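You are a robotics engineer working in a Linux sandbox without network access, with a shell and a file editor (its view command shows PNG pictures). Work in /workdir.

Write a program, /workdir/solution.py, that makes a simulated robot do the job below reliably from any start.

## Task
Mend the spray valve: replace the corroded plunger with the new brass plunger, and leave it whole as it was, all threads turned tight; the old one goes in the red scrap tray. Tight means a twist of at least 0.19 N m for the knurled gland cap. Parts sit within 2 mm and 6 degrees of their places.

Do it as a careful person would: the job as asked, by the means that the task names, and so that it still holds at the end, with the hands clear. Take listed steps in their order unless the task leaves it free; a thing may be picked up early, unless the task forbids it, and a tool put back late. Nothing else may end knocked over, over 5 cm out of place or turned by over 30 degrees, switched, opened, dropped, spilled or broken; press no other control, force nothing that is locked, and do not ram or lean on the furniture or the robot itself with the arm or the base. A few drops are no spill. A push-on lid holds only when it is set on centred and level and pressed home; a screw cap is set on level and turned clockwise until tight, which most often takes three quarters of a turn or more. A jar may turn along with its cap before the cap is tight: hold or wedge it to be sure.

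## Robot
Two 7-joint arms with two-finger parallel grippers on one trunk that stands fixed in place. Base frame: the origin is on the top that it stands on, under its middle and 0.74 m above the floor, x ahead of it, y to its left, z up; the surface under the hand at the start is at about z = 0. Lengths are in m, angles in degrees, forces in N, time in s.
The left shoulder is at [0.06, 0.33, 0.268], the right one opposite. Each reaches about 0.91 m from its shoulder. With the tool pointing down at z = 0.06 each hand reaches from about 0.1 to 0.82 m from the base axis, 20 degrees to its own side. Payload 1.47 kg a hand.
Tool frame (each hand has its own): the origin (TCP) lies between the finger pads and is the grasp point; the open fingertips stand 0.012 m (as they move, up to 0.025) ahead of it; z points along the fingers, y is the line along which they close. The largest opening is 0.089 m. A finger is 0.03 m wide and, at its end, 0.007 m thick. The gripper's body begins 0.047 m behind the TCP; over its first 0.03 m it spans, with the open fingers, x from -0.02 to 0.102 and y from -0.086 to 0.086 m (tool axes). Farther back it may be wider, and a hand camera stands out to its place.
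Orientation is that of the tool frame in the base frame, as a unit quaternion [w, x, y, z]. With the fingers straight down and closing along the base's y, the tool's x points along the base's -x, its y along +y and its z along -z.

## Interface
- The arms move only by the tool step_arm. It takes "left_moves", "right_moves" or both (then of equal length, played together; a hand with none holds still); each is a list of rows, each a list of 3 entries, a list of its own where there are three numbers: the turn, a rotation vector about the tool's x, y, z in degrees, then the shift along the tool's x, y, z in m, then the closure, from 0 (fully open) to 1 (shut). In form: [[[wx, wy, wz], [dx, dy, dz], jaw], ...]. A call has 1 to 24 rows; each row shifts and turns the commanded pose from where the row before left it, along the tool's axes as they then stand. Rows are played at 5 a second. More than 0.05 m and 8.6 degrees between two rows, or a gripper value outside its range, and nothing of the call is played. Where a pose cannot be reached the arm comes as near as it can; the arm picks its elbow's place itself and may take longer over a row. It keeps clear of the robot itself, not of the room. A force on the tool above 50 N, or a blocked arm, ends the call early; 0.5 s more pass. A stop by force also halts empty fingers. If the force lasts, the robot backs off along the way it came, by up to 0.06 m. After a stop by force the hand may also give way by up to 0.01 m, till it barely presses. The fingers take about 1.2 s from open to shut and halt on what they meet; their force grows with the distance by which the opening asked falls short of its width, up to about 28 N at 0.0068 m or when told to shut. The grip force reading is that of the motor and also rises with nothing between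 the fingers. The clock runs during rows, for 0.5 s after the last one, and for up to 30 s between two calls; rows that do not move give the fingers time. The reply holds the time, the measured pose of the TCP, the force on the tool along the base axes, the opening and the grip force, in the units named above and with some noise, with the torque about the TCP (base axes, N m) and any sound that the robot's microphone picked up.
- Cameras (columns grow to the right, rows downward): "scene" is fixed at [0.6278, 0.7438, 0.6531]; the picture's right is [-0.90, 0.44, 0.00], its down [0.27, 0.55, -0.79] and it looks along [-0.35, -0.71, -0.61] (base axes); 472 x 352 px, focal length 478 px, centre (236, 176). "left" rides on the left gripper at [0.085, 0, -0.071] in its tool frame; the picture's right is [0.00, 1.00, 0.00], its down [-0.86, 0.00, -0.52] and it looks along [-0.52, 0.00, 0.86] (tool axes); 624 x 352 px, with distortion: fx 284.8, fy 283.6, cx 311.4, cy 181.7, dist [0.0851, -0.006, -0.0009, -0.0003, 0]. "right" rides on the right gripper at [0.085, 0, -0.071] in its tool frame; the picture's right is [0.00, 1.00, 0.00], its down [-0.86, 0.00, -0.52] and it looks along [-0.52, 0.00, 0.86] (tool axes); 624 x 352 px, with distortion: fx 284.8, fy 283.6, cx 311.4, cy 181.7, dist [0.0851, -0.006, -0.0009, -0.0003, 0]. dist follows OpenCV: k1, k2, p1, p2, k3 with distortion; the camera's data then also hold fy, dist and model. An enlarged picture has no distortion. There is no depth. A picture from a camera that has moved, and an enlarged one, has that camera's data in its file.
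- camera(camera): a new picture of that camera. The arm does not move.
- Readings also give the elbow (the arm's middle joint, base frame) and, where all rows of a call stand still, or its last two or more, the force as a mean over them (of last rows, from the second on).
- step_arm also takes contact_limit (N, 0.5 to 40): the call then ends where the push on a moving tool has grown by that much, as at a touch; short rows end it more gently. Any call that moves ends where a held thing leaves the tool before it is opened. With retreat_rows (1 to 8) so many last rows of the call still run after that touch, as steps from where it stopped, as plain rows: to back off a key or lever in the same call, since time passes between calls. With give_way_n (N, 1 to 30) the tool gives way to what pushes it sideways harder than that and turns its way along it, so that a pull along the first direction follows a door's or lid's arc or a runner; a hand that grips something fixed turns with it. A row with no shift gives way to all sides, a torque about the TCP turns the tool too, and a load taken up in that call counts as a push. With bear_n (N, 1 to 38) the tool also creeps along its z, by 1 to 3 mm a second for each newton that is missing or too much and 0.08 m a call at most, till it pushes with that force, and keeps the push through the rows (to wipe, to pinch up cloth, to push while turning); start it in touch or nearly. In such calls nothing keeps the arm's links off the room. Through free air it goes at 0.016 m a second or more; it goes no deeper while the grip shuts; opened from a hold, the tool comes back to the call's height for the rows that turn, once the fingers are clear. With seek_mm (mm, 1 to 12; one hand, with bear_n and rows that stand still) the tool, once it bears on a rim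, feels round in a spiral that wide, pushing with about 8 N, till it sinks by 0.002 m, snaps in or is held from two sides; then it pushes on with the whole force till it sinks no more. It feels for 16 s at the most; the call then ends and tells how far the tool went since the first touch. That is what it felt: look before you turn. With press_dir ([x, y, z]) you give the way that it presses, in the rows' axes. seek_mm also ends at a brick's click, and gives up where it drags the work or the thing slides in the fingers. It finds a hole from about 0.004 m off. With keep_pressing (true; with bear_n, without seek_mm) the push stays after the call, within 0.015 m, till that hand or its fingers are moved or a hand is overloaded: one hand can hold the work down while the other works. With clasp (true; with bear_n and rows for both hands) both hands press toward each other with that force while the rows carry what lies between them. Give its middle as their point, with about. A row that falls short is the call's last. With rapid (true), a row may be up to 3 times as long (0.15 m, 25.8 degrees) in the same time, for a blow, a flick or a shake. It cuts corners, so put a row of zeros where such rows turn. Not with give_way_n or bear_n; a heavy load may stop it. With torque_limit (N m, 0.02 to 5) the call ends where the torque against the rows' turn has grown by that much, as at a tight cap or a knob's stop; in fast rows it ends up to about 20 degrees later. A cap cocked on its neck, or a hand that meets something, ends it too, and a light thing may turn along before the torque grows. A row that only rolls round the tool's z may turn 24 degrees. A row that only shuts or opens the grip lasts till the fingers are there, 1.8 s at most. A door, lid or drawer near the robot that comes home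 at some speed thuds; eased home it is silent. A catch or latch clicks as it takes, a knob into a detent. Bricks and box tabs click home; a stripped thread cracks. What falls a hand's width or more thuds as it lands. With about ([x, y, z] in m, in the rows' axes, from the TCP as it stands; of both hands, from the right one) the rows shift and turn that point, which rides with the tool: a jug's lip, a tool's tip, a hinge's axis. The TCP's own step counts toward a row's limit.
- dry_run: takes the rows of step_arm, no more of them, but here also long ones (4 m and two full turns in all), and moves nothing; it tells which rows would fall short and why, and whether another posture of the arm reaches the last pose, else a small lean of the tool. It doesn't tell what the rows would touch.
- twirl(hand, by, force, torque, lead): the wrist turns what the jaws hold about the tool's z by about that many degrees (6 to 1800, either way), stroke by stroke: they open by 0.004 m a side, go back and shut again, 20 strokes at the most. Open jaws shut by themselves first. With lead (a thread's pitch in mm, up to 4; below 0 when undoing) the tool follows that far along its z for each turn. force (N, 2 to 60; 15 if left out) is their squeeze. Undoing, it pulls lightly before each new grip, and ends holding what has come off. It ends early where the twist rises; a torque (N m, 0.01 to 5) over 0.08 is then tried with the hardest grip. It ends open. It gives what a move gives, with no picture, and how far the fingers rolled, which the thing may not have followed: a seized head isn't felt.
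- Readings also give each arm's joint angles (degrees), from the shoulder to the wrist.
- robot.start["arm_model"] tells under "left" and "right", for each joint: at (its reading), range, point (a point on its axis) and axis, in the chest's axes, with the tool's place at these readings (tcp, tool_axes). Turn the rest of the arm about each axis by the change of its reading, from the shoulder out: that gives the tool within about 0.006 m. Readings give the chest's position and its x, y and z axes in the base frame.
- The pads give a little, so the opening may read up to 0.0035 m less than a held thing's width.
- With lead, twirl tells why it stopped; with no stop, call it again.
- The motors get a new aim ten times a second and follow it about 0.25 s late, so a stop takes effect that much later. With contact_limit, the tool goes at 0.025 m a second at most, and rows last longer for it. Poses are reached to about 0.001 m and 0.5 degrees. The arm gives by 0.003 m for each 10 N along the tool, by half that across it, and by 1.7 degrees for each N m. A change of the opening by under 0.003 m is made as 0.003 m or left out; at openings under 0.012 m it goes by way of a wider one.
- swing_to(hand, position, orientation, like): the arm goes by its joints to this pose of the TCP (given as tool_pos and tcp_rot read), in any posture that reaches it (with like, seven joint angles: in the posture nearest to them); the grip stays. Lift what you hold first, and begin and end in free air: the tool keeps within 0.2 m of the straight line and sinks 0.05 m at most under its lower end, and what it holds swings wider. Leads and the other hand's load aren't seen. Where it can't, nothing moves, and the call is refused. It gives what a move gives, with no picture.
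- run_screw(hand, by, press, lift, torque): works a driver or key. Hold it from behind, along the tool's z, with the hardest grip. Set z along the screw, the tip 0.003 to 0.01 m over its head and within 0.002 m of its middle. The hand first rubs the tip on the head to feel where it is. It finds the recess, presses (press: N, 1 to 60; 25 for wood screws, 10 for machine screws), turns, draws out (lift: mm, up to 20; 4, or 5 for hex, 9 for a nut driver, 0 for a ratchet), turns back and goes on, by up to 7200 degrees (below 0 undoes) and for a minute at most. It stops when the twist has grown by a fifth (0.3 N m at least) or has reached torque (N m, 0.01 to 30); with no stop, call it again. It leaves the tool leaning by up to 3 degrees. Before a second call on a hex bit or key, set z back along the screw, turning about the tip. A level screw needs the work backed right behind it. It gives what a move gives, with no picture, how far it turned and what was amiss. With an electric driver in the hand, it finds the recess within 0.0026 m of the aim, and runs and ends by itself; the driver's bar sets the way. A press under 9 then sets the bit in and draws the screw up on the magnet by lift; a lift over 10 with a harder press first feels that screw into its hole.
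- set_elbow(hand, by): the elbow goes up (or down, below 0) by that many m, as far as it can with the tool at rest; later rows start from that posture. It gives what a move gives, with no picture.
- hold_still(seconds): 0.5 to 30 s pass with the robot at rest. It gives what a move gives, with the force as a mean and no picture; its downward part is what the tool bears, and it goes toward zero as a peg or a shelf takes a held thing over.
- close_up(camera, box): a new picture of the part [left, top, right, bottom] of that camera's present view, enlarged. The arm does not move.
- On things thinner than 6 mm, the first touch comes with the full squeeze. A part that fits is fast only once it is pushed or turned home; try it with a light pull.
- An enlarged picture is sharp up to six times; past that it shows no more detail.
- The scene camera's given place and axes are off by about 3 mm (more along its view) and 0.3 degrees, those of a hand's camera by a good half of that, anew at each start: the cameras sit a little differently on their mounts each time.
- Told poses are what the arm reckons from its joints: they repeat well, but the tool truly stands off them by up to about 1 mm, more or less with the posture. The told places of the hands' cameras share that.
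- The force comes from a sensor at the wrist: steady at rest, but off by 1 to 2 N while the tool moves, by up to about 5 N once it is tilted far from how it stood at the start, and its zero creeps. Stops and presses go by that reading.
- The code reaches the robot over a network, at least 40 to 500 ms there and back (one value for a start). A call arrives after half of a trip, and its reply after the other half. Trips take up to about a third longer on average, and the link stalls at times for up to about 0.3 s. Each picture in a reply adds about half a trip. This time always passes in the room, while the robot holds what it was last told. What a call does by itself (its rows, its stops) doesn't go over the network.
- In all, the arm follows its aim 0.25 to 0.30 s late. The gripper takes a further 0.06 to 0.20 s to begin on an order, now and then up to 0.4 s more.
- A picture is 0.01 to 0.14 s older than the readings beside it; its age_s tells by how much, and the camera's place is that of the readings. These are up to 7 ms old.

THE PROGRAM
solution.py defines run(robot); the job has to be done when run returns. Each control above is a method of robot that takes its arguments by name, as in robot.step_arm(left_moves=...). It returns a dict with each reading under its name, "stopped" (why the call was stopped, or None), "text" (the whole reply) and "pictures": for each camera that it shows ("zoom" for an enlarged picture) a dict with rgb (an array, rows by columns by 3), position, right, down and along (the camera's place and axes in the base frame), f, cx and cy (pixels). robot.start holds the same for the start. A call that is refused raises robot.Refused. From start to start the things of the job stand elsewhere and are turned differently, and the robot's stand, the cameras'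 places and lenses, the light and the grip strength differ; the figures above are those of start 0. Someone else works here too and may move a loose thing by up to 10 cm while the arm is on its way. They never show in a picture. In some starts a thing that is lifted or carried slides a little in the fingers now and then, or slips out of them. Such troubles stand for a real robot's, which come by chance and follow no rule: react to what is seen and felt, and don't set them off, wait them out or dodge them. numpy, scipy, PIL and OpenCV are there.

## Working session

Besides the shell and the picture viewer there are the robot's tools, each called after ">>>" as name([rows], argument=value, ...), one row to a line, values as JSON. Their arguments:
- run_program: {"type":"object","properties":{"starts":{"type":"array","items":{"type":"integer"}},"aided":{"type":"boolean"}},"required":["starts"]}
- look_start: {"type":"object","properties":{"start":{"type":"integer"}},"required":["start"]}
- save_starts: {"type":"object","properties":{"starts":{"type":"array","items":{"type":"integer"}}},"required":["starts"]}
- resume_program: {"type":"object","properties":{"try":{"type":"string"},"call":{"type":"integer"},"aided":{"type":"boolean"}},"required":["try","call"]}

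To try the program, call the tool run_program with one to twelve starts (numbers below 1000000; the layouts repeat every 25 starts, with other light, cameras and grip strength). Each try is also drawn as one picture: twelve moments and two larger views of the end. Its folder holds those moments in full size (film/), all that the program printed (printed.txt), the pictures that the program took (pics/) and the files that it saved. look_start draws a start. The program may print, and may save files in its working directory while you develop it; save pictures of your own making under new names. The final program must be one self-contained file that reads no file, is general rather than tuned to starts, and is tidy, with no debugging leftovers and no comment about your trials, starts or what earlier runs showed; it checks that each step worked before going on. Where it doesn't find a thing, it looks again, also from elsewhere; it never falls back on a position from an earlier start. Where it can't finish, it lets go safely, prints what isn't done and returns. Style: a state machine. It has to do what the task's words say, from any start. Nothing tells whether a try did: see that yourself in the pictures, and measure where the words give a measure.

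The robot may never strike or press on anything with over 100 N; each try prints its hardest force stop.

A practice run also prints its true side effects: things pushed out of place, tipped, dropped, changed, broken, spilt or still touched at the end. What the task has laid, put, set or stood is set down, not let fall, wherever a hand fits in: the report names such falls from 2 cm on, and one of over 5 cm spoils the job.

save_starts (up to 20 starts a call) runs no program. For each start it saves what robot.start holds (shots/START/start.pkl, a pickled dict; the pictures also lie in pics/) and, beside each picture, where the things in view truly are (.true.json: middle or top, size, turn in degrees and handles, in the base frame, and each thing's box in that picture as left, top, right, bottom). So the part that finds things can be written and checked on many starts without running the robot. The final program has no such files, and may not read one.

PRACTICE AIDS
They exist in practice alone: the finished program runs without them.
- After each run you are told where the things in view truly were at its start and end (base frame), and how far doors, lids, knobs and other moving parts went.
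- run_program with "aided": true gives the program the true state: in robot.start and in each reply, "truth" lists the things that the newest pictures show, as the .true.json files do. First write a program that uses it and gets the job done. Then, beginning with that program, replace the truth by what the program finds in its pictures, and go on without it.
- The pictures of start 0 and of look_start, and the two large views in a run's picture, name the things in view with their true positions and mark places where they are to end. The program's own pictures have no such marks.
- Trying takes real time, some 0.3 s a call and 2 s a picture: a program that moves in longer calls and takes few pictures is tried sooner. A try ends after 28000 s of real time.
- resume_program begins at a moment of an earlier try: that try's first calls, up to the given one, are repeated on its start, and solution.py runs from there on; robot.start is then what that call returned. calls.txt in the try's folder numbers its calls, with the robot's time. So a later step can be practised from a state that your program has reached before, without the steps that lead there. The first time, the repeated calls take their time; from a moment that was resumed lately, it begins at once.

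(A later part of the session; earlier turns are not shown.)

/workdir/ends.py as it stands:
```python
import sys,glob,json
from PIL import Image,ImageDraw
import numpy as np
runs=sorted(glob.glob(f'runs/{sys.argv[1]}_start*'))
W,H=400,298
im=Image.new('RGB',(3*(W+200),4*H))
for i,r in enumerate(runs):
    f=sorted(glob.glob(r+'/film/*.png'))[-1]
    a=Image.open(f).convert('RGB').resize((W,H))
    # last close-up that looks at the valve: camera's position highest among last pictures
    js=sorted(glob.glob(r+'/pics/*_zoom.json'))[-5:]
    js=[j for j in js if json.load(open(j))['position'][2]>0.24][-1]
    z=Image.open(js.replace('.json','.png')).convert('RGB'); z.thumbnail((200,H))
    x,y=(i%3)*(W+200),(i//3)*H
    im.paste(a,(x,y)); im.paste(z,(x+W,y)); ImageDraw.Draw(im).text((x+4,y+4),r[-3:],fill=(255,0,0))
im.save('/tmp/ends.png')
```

View /tmp/ends.png

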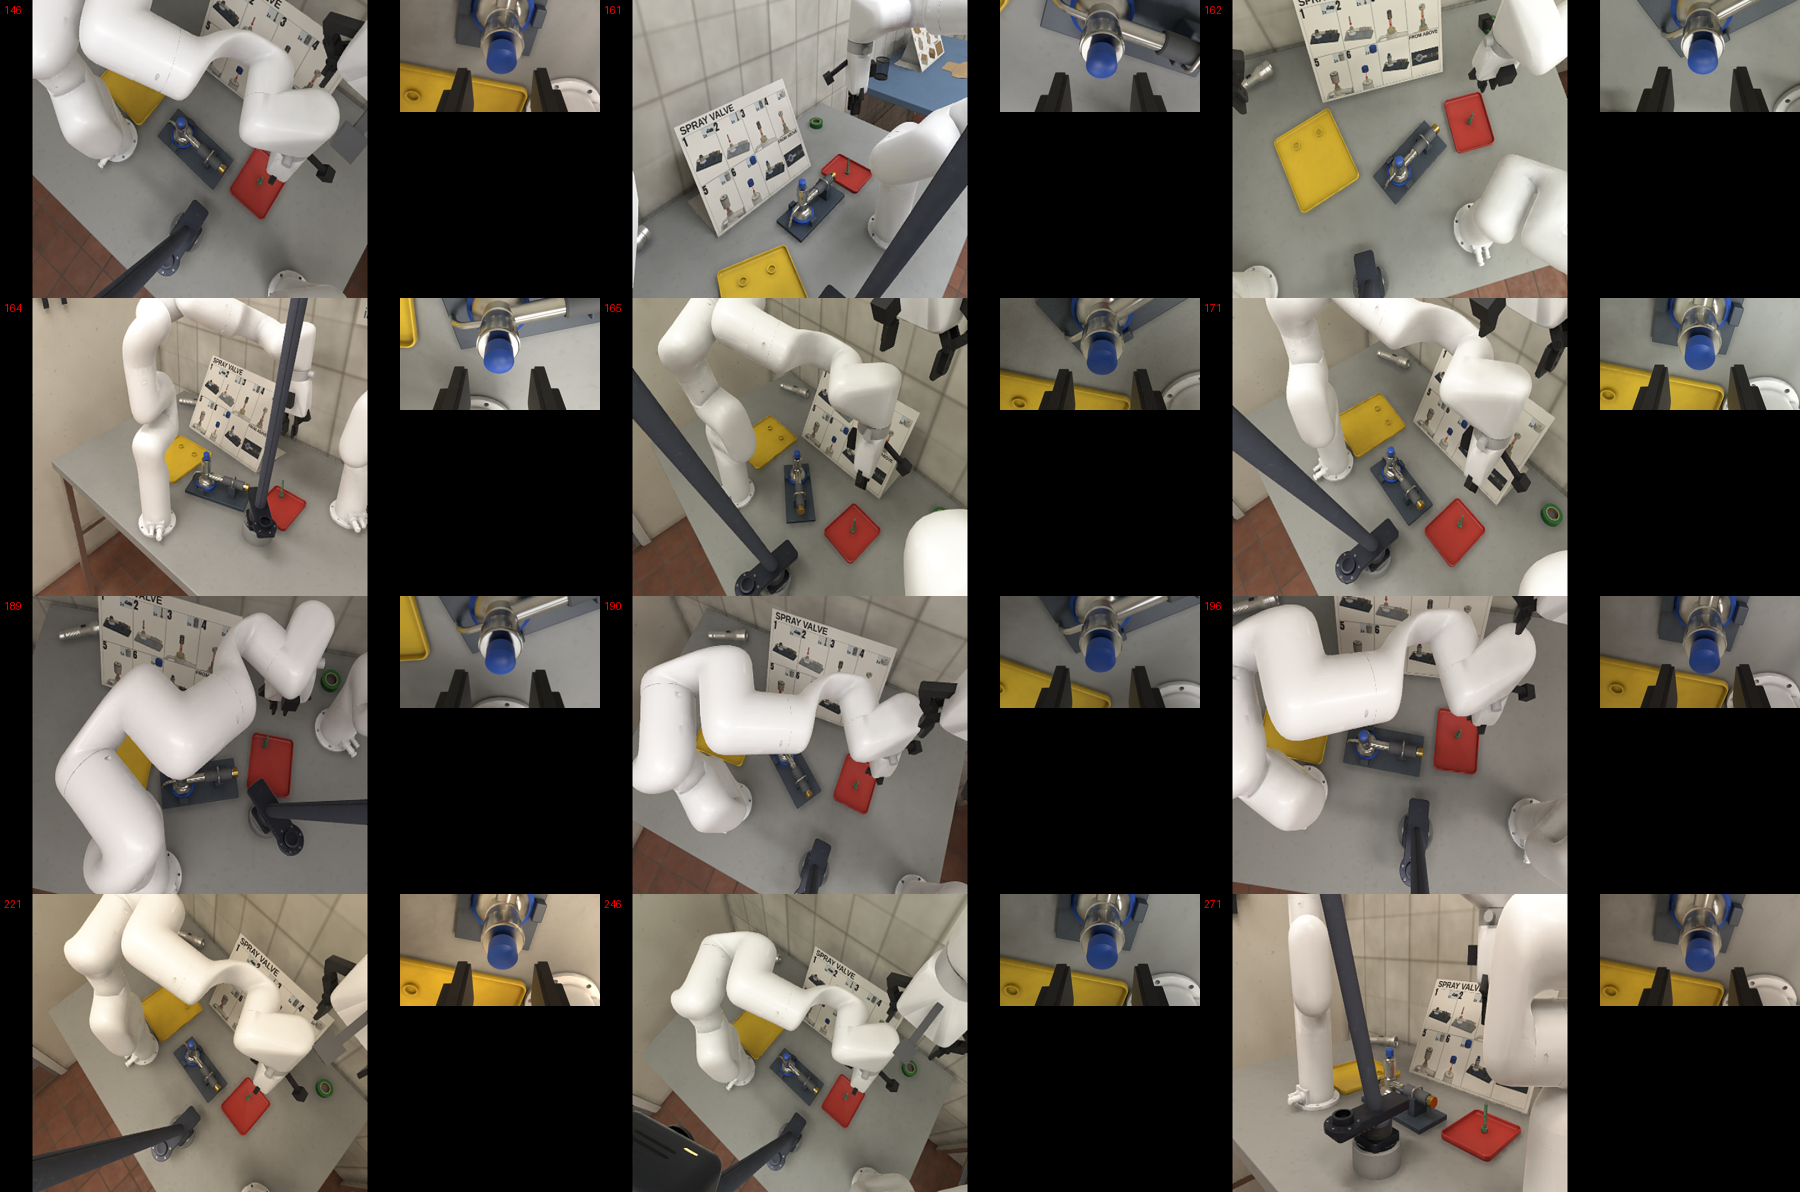

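View /tmp/m.png

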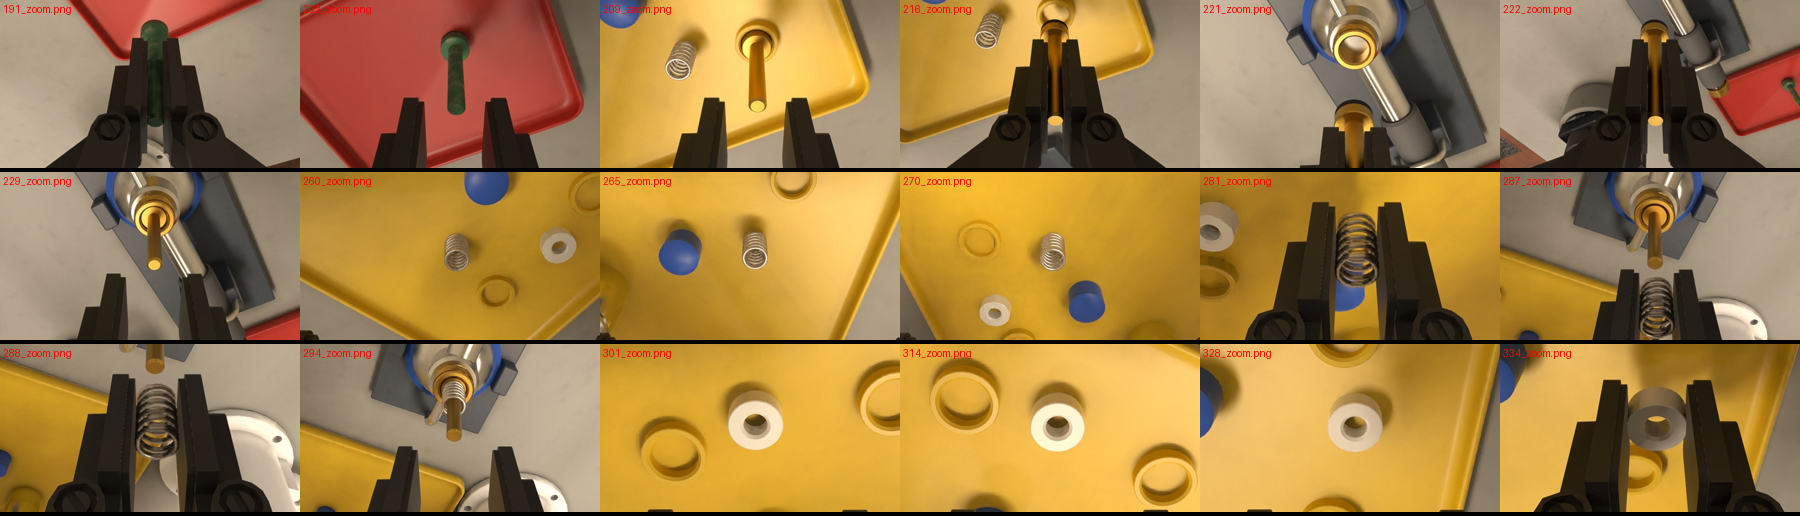

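>>> run_program(starts=[157,158,160,163,166,169,170,172,174,175,177,179], aided=false)

```text
start 157: the program ran to its end; ended at 510 s after 301 calls; force stops 0; side effects: none; picture: runs/039_start157/film.png
truly, at the start (base frame, m): clamped spray head middle [0.414, -0.17, 0.041], turned -93.0 degrees; new brass plunger middle [0.44, 0.089, 0.035], turned -84.0 degrees; blue push cap middle [0.416, -0.12, 0.129], turned -93.0 degrees; knurled gland cap middle [0.416, -0.12, 0.094], turned -93.0 degrees; valve scrap top [0.34, -0.4, 0.004], turned -90.0 degrees; red scrap tray middle [0.34, -0.4, 0.007], turned -90.0 degrees; yellow parts tray middle [0.371, 0.121, 0.007], turned -84.0 degrees; spray valve leaflet middle [0.609, -0.15, 0.133], turned -90.0 degrees; insulating tape middle [0.62, -0.57, 0.01], turned -90.0 degrees
truly, at the end (base frame, m): clamped spray head middle [0.414, -0.17, 0.041], turned -93.0 degrees; new brass plunger middle [0.417, -0.12, 0.101], turned -85.0 degrees; blue push cap middle [0.417, -0.12, 0.129], turned -95.0 degrees; knurled gland cap middle [0.416, -0.12, 0.094], turned -140.0 degrees; corroded plunger middle [0.352, -0.399, 0.035], turned -98.0 degrees; valve scrap top [0.34, -0.4, 0.004], turned -90.0 degrees; red scrap tray middle [0.34, -0.4, 0.007], turned -90.0 degrees; spray valve leaflet middle [0.609, -0.15, 0.133], turned -90.0 degrees; insulating tape middle [0.62, -0.57, 0.01], turned -90.0 degrees
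The valve is mended and the corroded plunger is in the scrap tray.

start 158: the program ran to its end; ended at 472 s after 292 calls; force stops 0; side effects: none; picture: runs/039_start158/film.png
truly, at the start (base frame, m): clamped spray head middle [0.302, 0.154, 0.041], turned -144.0 degrees; new brass plunger middle [0.487, 0.303, 0.035], turned -130.0 degrees; blue push cap middle [0.343, 0.183, 0.129], turned -144.0 degrees; knurled gland cap middle [0.343, 0.183, 0.094], turned -144.0 degrees; valve scrap top [0.17, -0.028, 0.004], turned -135.0 degrees; spray valve leaflet middle [0.57, 0.039, 0.133], turned -127.0 degrees; red scrap tray middle [0.17, -0.028, 0.007], turned -135.0 degrees; yellow parts tray middle [0.462, 0.376, 0.007], turned -130.0 degrees
truly, at the end (base frame, m): clamped spray head middle [0.302, 0.153, 0.041], turned -144.0 degrees; blue push cap middle [0.343, 0.183, 0.129], turned -139.0 degrees; knurled gland cap middle [0.343, 0.183, 0.094], turned -8.0 degrees; corroded plunger middle [0.188, -0.063, 0.035], turned -163.0 degrees; valve scrap top [0.17, -0.028, 0.004], turned -135.0 degrees; red scrap tray middle [0.17, -0.028, 0.007], turned -135.0 degrees; insulating tape middle [0.248, -0.346, 0.01], turned -135.0 degrees; spray valve leaflet middle [0.57, 0.039, 0.133], turned -127.0 degrees
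The valve is mended and the corroded plunger is in the scrap tray.

start 160: the program ran to its end; ended at 474 s after 345 calls; force stops 0; side effects: none; picture: runs/039_start160/film.png
truly, at the start (base frame, m): clamped spray head middle [0.353, 0.105, 0.041], turned -128.0 degrees; new brass plunger middle [0.509, 0.289, 0.035], turned -138.0 degrees; blue push cap middle [0.383, 0.145, 0.129], turned -128.0 degrees; knurled gland cap middle [0.383, 0.145, 0.094], turned -128.0 degrees; valve scrap top [0.17, -0.028, 0.004], turned -135.0 degrees; spray valve leaflet middle [0.589, 0.055, 0.133], turned -130.0 degrees; yellow parts tray middle [0.496, 0.364, 0.007], turned -138.0 degrees; red scrap tray middle [0.17, -0.028, 0.007], turned -135.0 degrees
truly, at the end (base frame, m): clamped spray head middle [0.353, 0.105, 0.041], turned -128.0 degrees; return spring middle [0.384, 0.145, 0.091], turned -145.0 degrees; gland bush middle [0.383, 0.145, 0.107], turned -129.0 degrees; blue push cap middle [0.384, 0.145, 0.129], turned -103.0 degrees; knurled gland cap middle [0.383, 0.145, 0.094], turned -120.0 degrees; corroded plunger middle [0.195, -0.055, 0.035], turned -154.0 degrees; valve scrap top [0.17, -0.028, 0.004], turned -135.0 degrees; red scrap tray middle [0.17, -0.028, 0.007], turned -135.0 degrees; insulating tape middle [0.248, -0.346, 0.01], turned -135.0 degrees; spray valve leaflet middle [0.589, 0.055, 0.133], turned -130.0 degrees
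pick_up: the return spring is not where it was
The valve is mended and the corroded plunger is in the scrap tray.

start 163: the program ran to its end; ended at 433 s after 297 calls; force stops 0; side effects: none; picture: runs/039_start163/film.png
truly, at the start (base frame, m): clamped spray head middle [0.325, 0.104, 0.041], turned 161.0 degrees; new brass plunger middle [0.501, 0.27, 0.035], turned -131.0 degrees; blue push cap middle [0.373, 0.088, 0.129], turned 161.0 degrees; knurled gland cap middle [0.373, 0.088, 0.094], turned 161.0 degrees; valve scrap top [0.17, -0.028, 0.004], turned -135.0 degrees; spray valve leaflet middle [0.542, -0.021, 0.133], turned -135.0 degrees; red scrap tray middle [0.17, -0.028, 0.007], turned -135.0 degrees; yellow parts tray middle [0.478, 0.343, 0.007], turned -131.0 degrees
truly, at the end (base frame, m): clamped spray head middle [0.325, 0.104, 0.041], turned 161.0 degrees; blue push cap middle [0.373, 0.087, 0.129], turned -151.0 degrees; knurled gland cap middle [0.373, 0.088, 0.094], turned 49.0 degrees; corroded plunger middle [0.187, -0.044, 0.035], turned 73.0 degrees; valve scrap top [0.17, -0.028, 0.004], turned -135.0 degrees; red scrap tray middle [0.17, -0.028, 0.007], turned -135.0 degrees; spray valve leaflet middle [0.542, -0.021, 0.133], turned -135.0 degrees; insulating tape middle [0.247, -0.346, 0.01], turned -135.0 degrees
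The valve is mended and the corroded plunger is in the scrap tray.

start 166: the program ran to its end; ended at 547 s after 346 calls; force stops 0; side effects: none; picture: runs/039_start166/film.png
truly, at the start (base frame, m): clamped spray head middle [0.321, -0.181, 0.041], turned -59.0 degrees; new brass plunger middle [0.436, 0.096, 0.035], turned -81.0 degrees; blue push cap middle [0.295, -0.139, 0.129], turned -59.0 degrees; knurled gland cap middle [0.295, -0.139, 0.094], turned -59.0 degrees; valve scrap top [0.34, -0.4, 0.004], turned -90.0 degrees; red scrap tray middle [0.34, -0.4, 0.007], turned -90.0 degrees
truly, at the end (base frame, m): clamped spray head middle [0.321, -0.181, 0.041], turned -59.0 degrees; new brass plunger middle [0.295, -0.139, 0.101], turned -81.0 degrees; blue push cap middle [0.295, -0.138, 0.129], turned -65.0 degrees; knurled gland cap middle [0.295, -0.139, 0.094], turned 29.0 degrees; corroded plunger middle [0.33, -0.401, 0.035], turned -54.0 degrees; valve scrap top [0.34, -0.4, 0.004], turned -90.0 degrees; red scrap tray middle [0.34, -0.4, 0.007], turned -90.0 degrees; spray valve leaflet middle [0.609, -0.15, 0.133], turned -90.0 degrees; insulating tape middle [0.62, -0.57, 0.01], turned -90.0 degrees
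pick_up: stopped in row 1 (right hand): the held thing left the tool; the commanded pose is now the measured one
The valve is mended and the corroded plunger is in the scrap tray.

start 169: the program ran to its end; ended at 413 s after 299 calls; force stops 0; side effects: none; picture: runs/039_start169/film.png
truly, at the start (base frame, m): clamped spray head middle [0.354, 0.115, 0.041], turned -153.0 degrees; new brass plunger middle [0.49, 0.283, 0.035], turned -141.0 degrees; blue push cap middle [0.398, 0.138, 0.129], turned -153.0 degrees; knurled gland cap middle [0.398, 0.138, 0.094], turned -153.0 degrees; valve scrap top [0.17, -0.028, 0.004], turned -135.0 degrees; spray valve leaflet middle [0.572, 0.023, 0.133], turned -136.0 degrees; yellow parts tray middle [0.479, 0.359, 0.007], turned -141.0 degrees
truly, at the end (base frame, m): clamped spray head middle [0.354, 0.115, 0.041], turned -153.0 degrees; blue push cap middle [0.399, 0.138, 0.129], turned -128.0 degrees; knurled gland cap middle [0.398, 0.138, 0.094], turned -34.0 degrees; corroded plunger middle [0.188, -0.044, 0.035], turned 135.0 degrees; valve scrap top [0.17, -0.028, 0.004], turned -135.0 degrees; red scrap tray middle [0.17, -0.028, 0.007], turned -135.0 degrees; insulating tape middle [0.247, -0.346, 0.01], turned -135.0 degrees; spray valve leaflet middle [0.572, 0.023, 0.133], turned -136.0 degrees
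The valve is mended and the corroded plunger is in the scrap tray.

start 170: the program ran to its end; ended at 432 s after 292 calls; force stops 0; side effects: none; picture: runs/039_start170/film.png
truly, at the start (base frame, m): clamped spray head middle [0.388, -0.242, 0.041], turned -78.0 degrees; new brass plunger middle [0.414, 0.008, 0.035], turned -84.0 degrees; blue push cap middle [0.378, -0.193, 0.129], turned -78.0 degrees; knurled gland cap middle [0.378, -0.193, 0.094], turned -78.0 degrees; valve scrap top [0.34, -0.45, 0.004], turned -90.0 degrees; red scrap tray middle [0.34, -0.45, 0.007], turned -90.0 degrees; yellow parts tray middle [0.345, 0.04, 0.007], turned -84.0 degrees; spray valve leaflet middle [0.584, -0.235, 0.133], turned -90.0 degrees; insulating tape middle [0.62, -0.62, 0.01], turned -90.0 degrees
truly, at the end (base frame, m): clamped spray head middle [0.388, -0.242, 0.041], turned -78.0 degrees; new brass plunger middle [0.378, -0.193, 0.101], turned -84.0 degrees; blue push cap middle [0.379, -0.193, 0.129], turned -75.0 degrees; knurled gland cap middle [0.378, -0.193, 0.094], turned 15.0 degrees; corroded plunger middle [0.352, -0.45, 0.035], turned -123.0 degrees; valve scrap top [0.34, -0.45, 0.004], turned -90.0 degrees; red scrap tray middle [0.34, -0.45, 0.007], turned -90.0 degrees; spray valve leaflet middle [0.584, -0.235, 0.133], turned -90.0 degrees; insulating tape middle [0.62, -0.62, 0.01], turned -90.0 degrees
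The valve is mended and the corroded plunger is in the scrap tray.

start 172: the program ran to its end; ended at 559 s after 295 calls; force stops 0; side effects: none; picture: runs/039_start172/film.png
truly, at the start (base frame, m): clamped spray head middle [0.377, -0.184, 0.041], turned -63.0 degrees; new brass plunger middle [0.425, 0.072, 0.035], turned -98.0 degrees; blue push cap middle [0.354, -0.14, 0.129], turned -63.0 degrees; knurled gland cap middle [0.354, -0.14, 0.094], turned -63.0 degrees; valve scrap top [0.34, -0.4, 0.004], turned -90.0 degrees; red scrap tray middle [0.34, -0.4, 0.007], turned -90.0 degrees; yellow parts tray middle [0.366, 0.121, 0.007], turned -98.0 degrees
truly, at the end (base frame, m): clamped spray head middle [0.377, -0.185, 0.041], turned -62.0 degrees; new brass plunger middle [0.353, -0.14, 0.101], turned -98.0 degrees; blue push cap middle [0.353, -0.14, 0.129], turned -66.0 degrees; knurled gland cap middle [0.354, -0.14, 0.094], turned 12.0 degrees; corroded plunger middle [0.35, -0.401, 0.035], turned -107.0 degrees; valve scrap top [0.34, -0.4, 0.004], turned -90.0 degrees; red scrap tray middle [0.34, -0.4, 0.007], turned -90.0 degrees; spray valve leaflet middle [0.609, -0.15, 0.133], turned -90.0 degrees; insulating tape middle [0.62, -0.57, 0.01], turned -90.0 degrees
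The valve is mended and the corroded plunger is in the scrap tray.

start 174: the program ran to its end; ended at 565 s after 350 calls; force stops 0; side effects: none; picture: runs/039_start174/film.png
truly, at the start (base frame, m): clamped spray head middle [0.251, -0.135, 0.041], turned -70.0 degrees; new brass plunger middle [0.435, 0.118, 0.035], turned -79.0 degrees; blue push cap middle [0.233, -0.088, 0.129], turned -70.0 degrees; knurled gland cap middle [0.233, -0.088, 0.094], turned -70.0 degrees; valve scrap top [0.34, -0.35, 0.004], turned -90.0 degrees; spray valve leaflet middle [0.609, -0.1, 0.133], turned -90.0 degrees; red scrap tray middle [0.34, -0.35, 0.007], turned -90.0 degrees; yellow parts tray middle [0.364, 0.145, 0.007], turned -79.0 degrees; insulating tape middle [0.62, -0.52, 0.01], turned -90.0 degrees
truly, at the end (base frame, m): clamped spray head middle [0.25, -0.135, 0.041], turned -69.0 degrees; new brass plunger middle [0.233, -0.088, 0.101], turned -79.0 degrees; blue push cap middle [0.233, -0.088, 0.129], turned -75.0 degrees; knurled gland cap middle [0.233, -0.088, 0.094], turned 130.0 degrees; corroded plunger middle [0.34, -0.351, 0.035], turned -105.0 degrees; valve scrap top [0.34, -0.35, 0.004], turned -90.0 degrees; red scrap tray middle [0.34, -0.35, 0.007], turned -90.0 degrees; spray valve leaflet middle [0.609, -0.1, 0.133], turned -90.0 degrees; insulating tape middle [0.62, -0.52, 0.01], turned -90.0 degrees
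pick_up: the fingers missed the return spring
pick_up: the return spring is not where it was
The valve is mended and the corroded plunger is in the scrap tray.

start 175: the program ran to its end; ended at 436 s after 299 calls; force stops 0; side effects: none; picture: runs/039_start175/film.png
truly, at the start (base frame, m): clamped spray head middle [0.351, 0.125, 0.041], turned -143.0 degrees; new brass plunger middle [0.554, 0.271, 0.035], turned -125.0 degrees; blue push cap middle [0.391, 0.155, 0.129], turned -143.0 degrees; knurled gland cap middle [0.391, 0.155, 0.094], turned -143.0 degrees; valve scrap top [0.17, -0.028, 0.004], turned -135.0 degrees; spray valve leaflet middle [0.572, 0.012, 0.133], turned -136.0 degrees; yellow parts tray middle [0.524, 0.341, 0.007], turned -125.0 degrees
truly, at the end (base frame, m): clamped spray head middle [0.351, 0.125, 0.041], turned -143.0 degrees; blue push cap middle [0.391, 0.154, 0.129], turned -109.0 degrees; knurled gland cap middle [0.391, 0.155, 0.094], turned 139.0 degrees; corroded plunger middle [0.187, -0.043, 0.035], turned 115.0 degrees; valve scrap top [0.17, -0.028, 0.004], turned -135.0 degrees; red scrap tray middle [0.17, -0.028, 0.007], turned -135.0 degrees; insulating tape middle [0.248, -0.346, 0.01], turned -135.0 degrees; spray valve leaflet middle [0.572, 0.012, 0.133], turned -136.0 degrees
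The valve is mended and the corroded plunger is in the scrap tray.

start 177: the program ran to its end; ended at 422 s after 298 calls; force stops 0; side effects: none; picture: runs/039_start177/film.png
truly, at the start (base frame, m): clamped spray head middle [0.278, 0.154, 0.041], turned -170.0 degrees; new brass plunger middle [0.48, 0.282, 0.035], turned -167.0 degrees; blue push cap middle [0.327, 0.162, 0.129], turned -170.0 degrees; knurled gland cap middle [0.327, 0.162, 0.094], turned -170.0 degrees; valve scrap top [0.17, -0.028, 0.004], turned -135.0 degrees; yellow parts tray middle [0.503, 0.355, 0.007], turned -167.0 degrees; spray valve leaflet middle [0.548, -0.013, 0.133], turned -134.0 degrees; red scrap tray middle [0.17, -0.028, 0.007], turned -135.0 degrees
truly, at the end (base frame, m): clamped spray head middle [0.278, 0.154, 0.041], turned -170.0 degrees; blue push cap middle [0.327, 0.162, 0.129], turned -132.0 degrees; knurled gland cap middle [0.327, 0.162, 0.094], turned 4.0 degrees; corroded plunger middle [0.187, -0.044, 0.035], turned 165.0 degrees; valve scrap top [0.17, -0.029, 0.004], turned -135.0 degrees; red scrap tray middle [0.17, -0.029, 0.007], turned -135.0 degrees; insulating tape middle [0.247, -0.346, 0.01], turned -135.0 degrees; spray valve leaflet middle [0.548, -0.013, 0.133], turned -134.0 degrees
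The valve is mended and the corroded plunger is in the scrap tray.

start 179: the program ran to its end; ended at 427 s after 305 calls; force stops 0; side effects: none; picture: runs/039_start179/film.png
truly, at the start (base frame, m): clamped spray head middle [0.404, -0.135, 0.041], turned -99.0 degrees; new brass plunger middle [0.416, 0.086, 0.035], turned -101.0 degrees; blue push cap middle [0.412, -0.085, 0.129], turned -99.0 degrees; knurled gland cap middle [0.412, -0.085, 0.094], turned -99.0 degrees; valve scrap top [0.34, -0.35, 0.004], turned -90.0 degrees; red scrap tray middle [0.34, -0.35, 0.007], turned -90.0 degrees; yellow parts tray middle [0.36, 0.138, 0.007], turned -101.0 degrees; spray valve leaflet middle [0.605, -0.079, 0.133], turned -90.0 degrees
truly, at the end (base frame, m): clamped spray head middle [0.404, -0.135, 0.041], turned -99.0 degrees; new brass plunger middle [0.412, -0.086, 0.101], turned -101.0 degrees; blue push cap middle [0.412, -0.085, 0.129], turned -49.0 degrees; knurled gland cap middle [0.412, -0.085, 0.094], turned 36.0 degrees; corroded plunger middle [0.33, -0.349, 0.035], turned -95.0 degrees; valve scrap top [0.34, -0.35, 0.004], turned -90.0 degrees; red scrap tray middle [0.34, -0.35, 0.007], turned -90.0 degrees; insulating tape middle [0.62, -0.52, 0.01], turned -90.0 degrees; spray valve leaflet middle [0.605, -0.079, 0.133], turned -90.0 degrees
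The valve is mended and the corroded plunger is in the scrap tray.
```

```bash
cd /workdir; python3 ends.py 039; cmp solution.py runs/039_start179/solution.py && cmp solution.py /tmp/final_v3.py && echo same; grep -n -i 'open(\|truth\|note(\|debug\|trial\|pickle' solution.py; python3 - <<'E'
from PIL import Image,ImageDraw
import glob
im=Image.new('RGB',(1800,3*172))
for k,s in enumerate((160,166,174)):
    fs=sorted(glob.glob(f'runs/039_start{s}/pics/*.png'))
    L=[i for i,f in enumerate(fs) if ('_left' in f or '_right' in f)]
    i=[i for i in L if all(i+j in L for j in range(4))][-1]
    sel=[fs[i-6],fs[i-5],fs[i-3],fs[i-2],fs[i+3],fs[i+4]]
    for n,f in enumerate(sel):
        a=Image.open(f).convert('RGB'); a.thumbnail((300,170)); p=(n*300,k*172); im.paste(a,p); ImageDraw.Draw(im).text((p[0]+3,p[1]+3),f'{s} '+f.split('/')[-1],fill=(255,0,0))
e=Image.open('/tmp/ends.png'); o=Image.new('RGB',(1800,e.height+im.height)); o.paste(e,(0,0)); o.paste(im,(0,e.height)); o.save('/tmp/m.png')
E
```

```text
same
```

View /tmp/m.png

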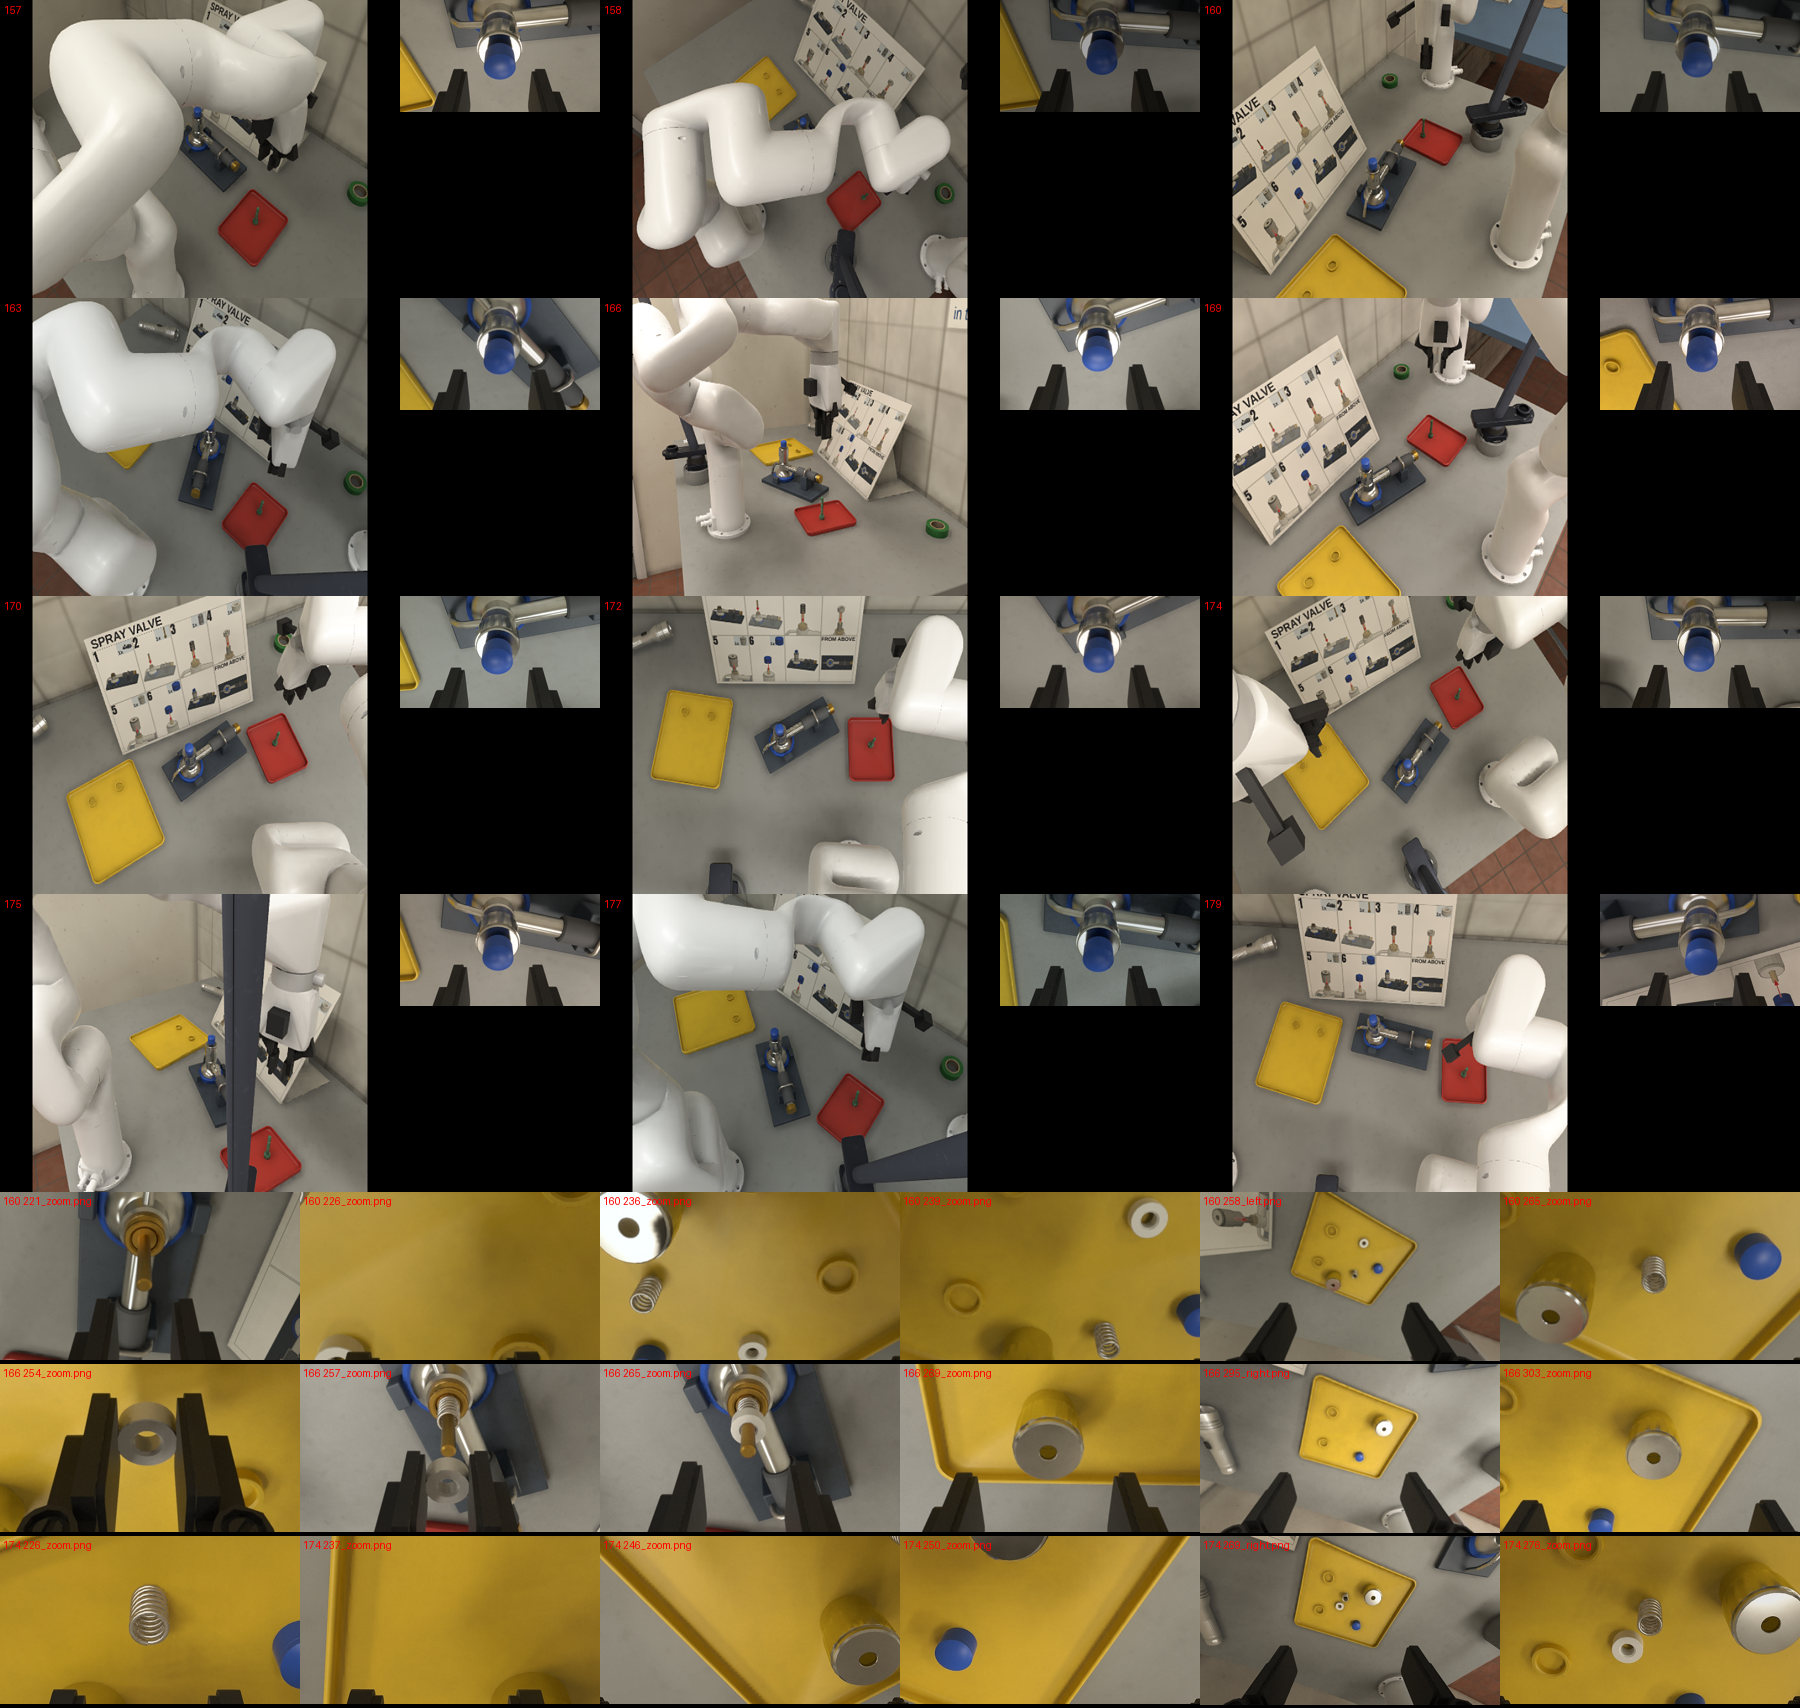

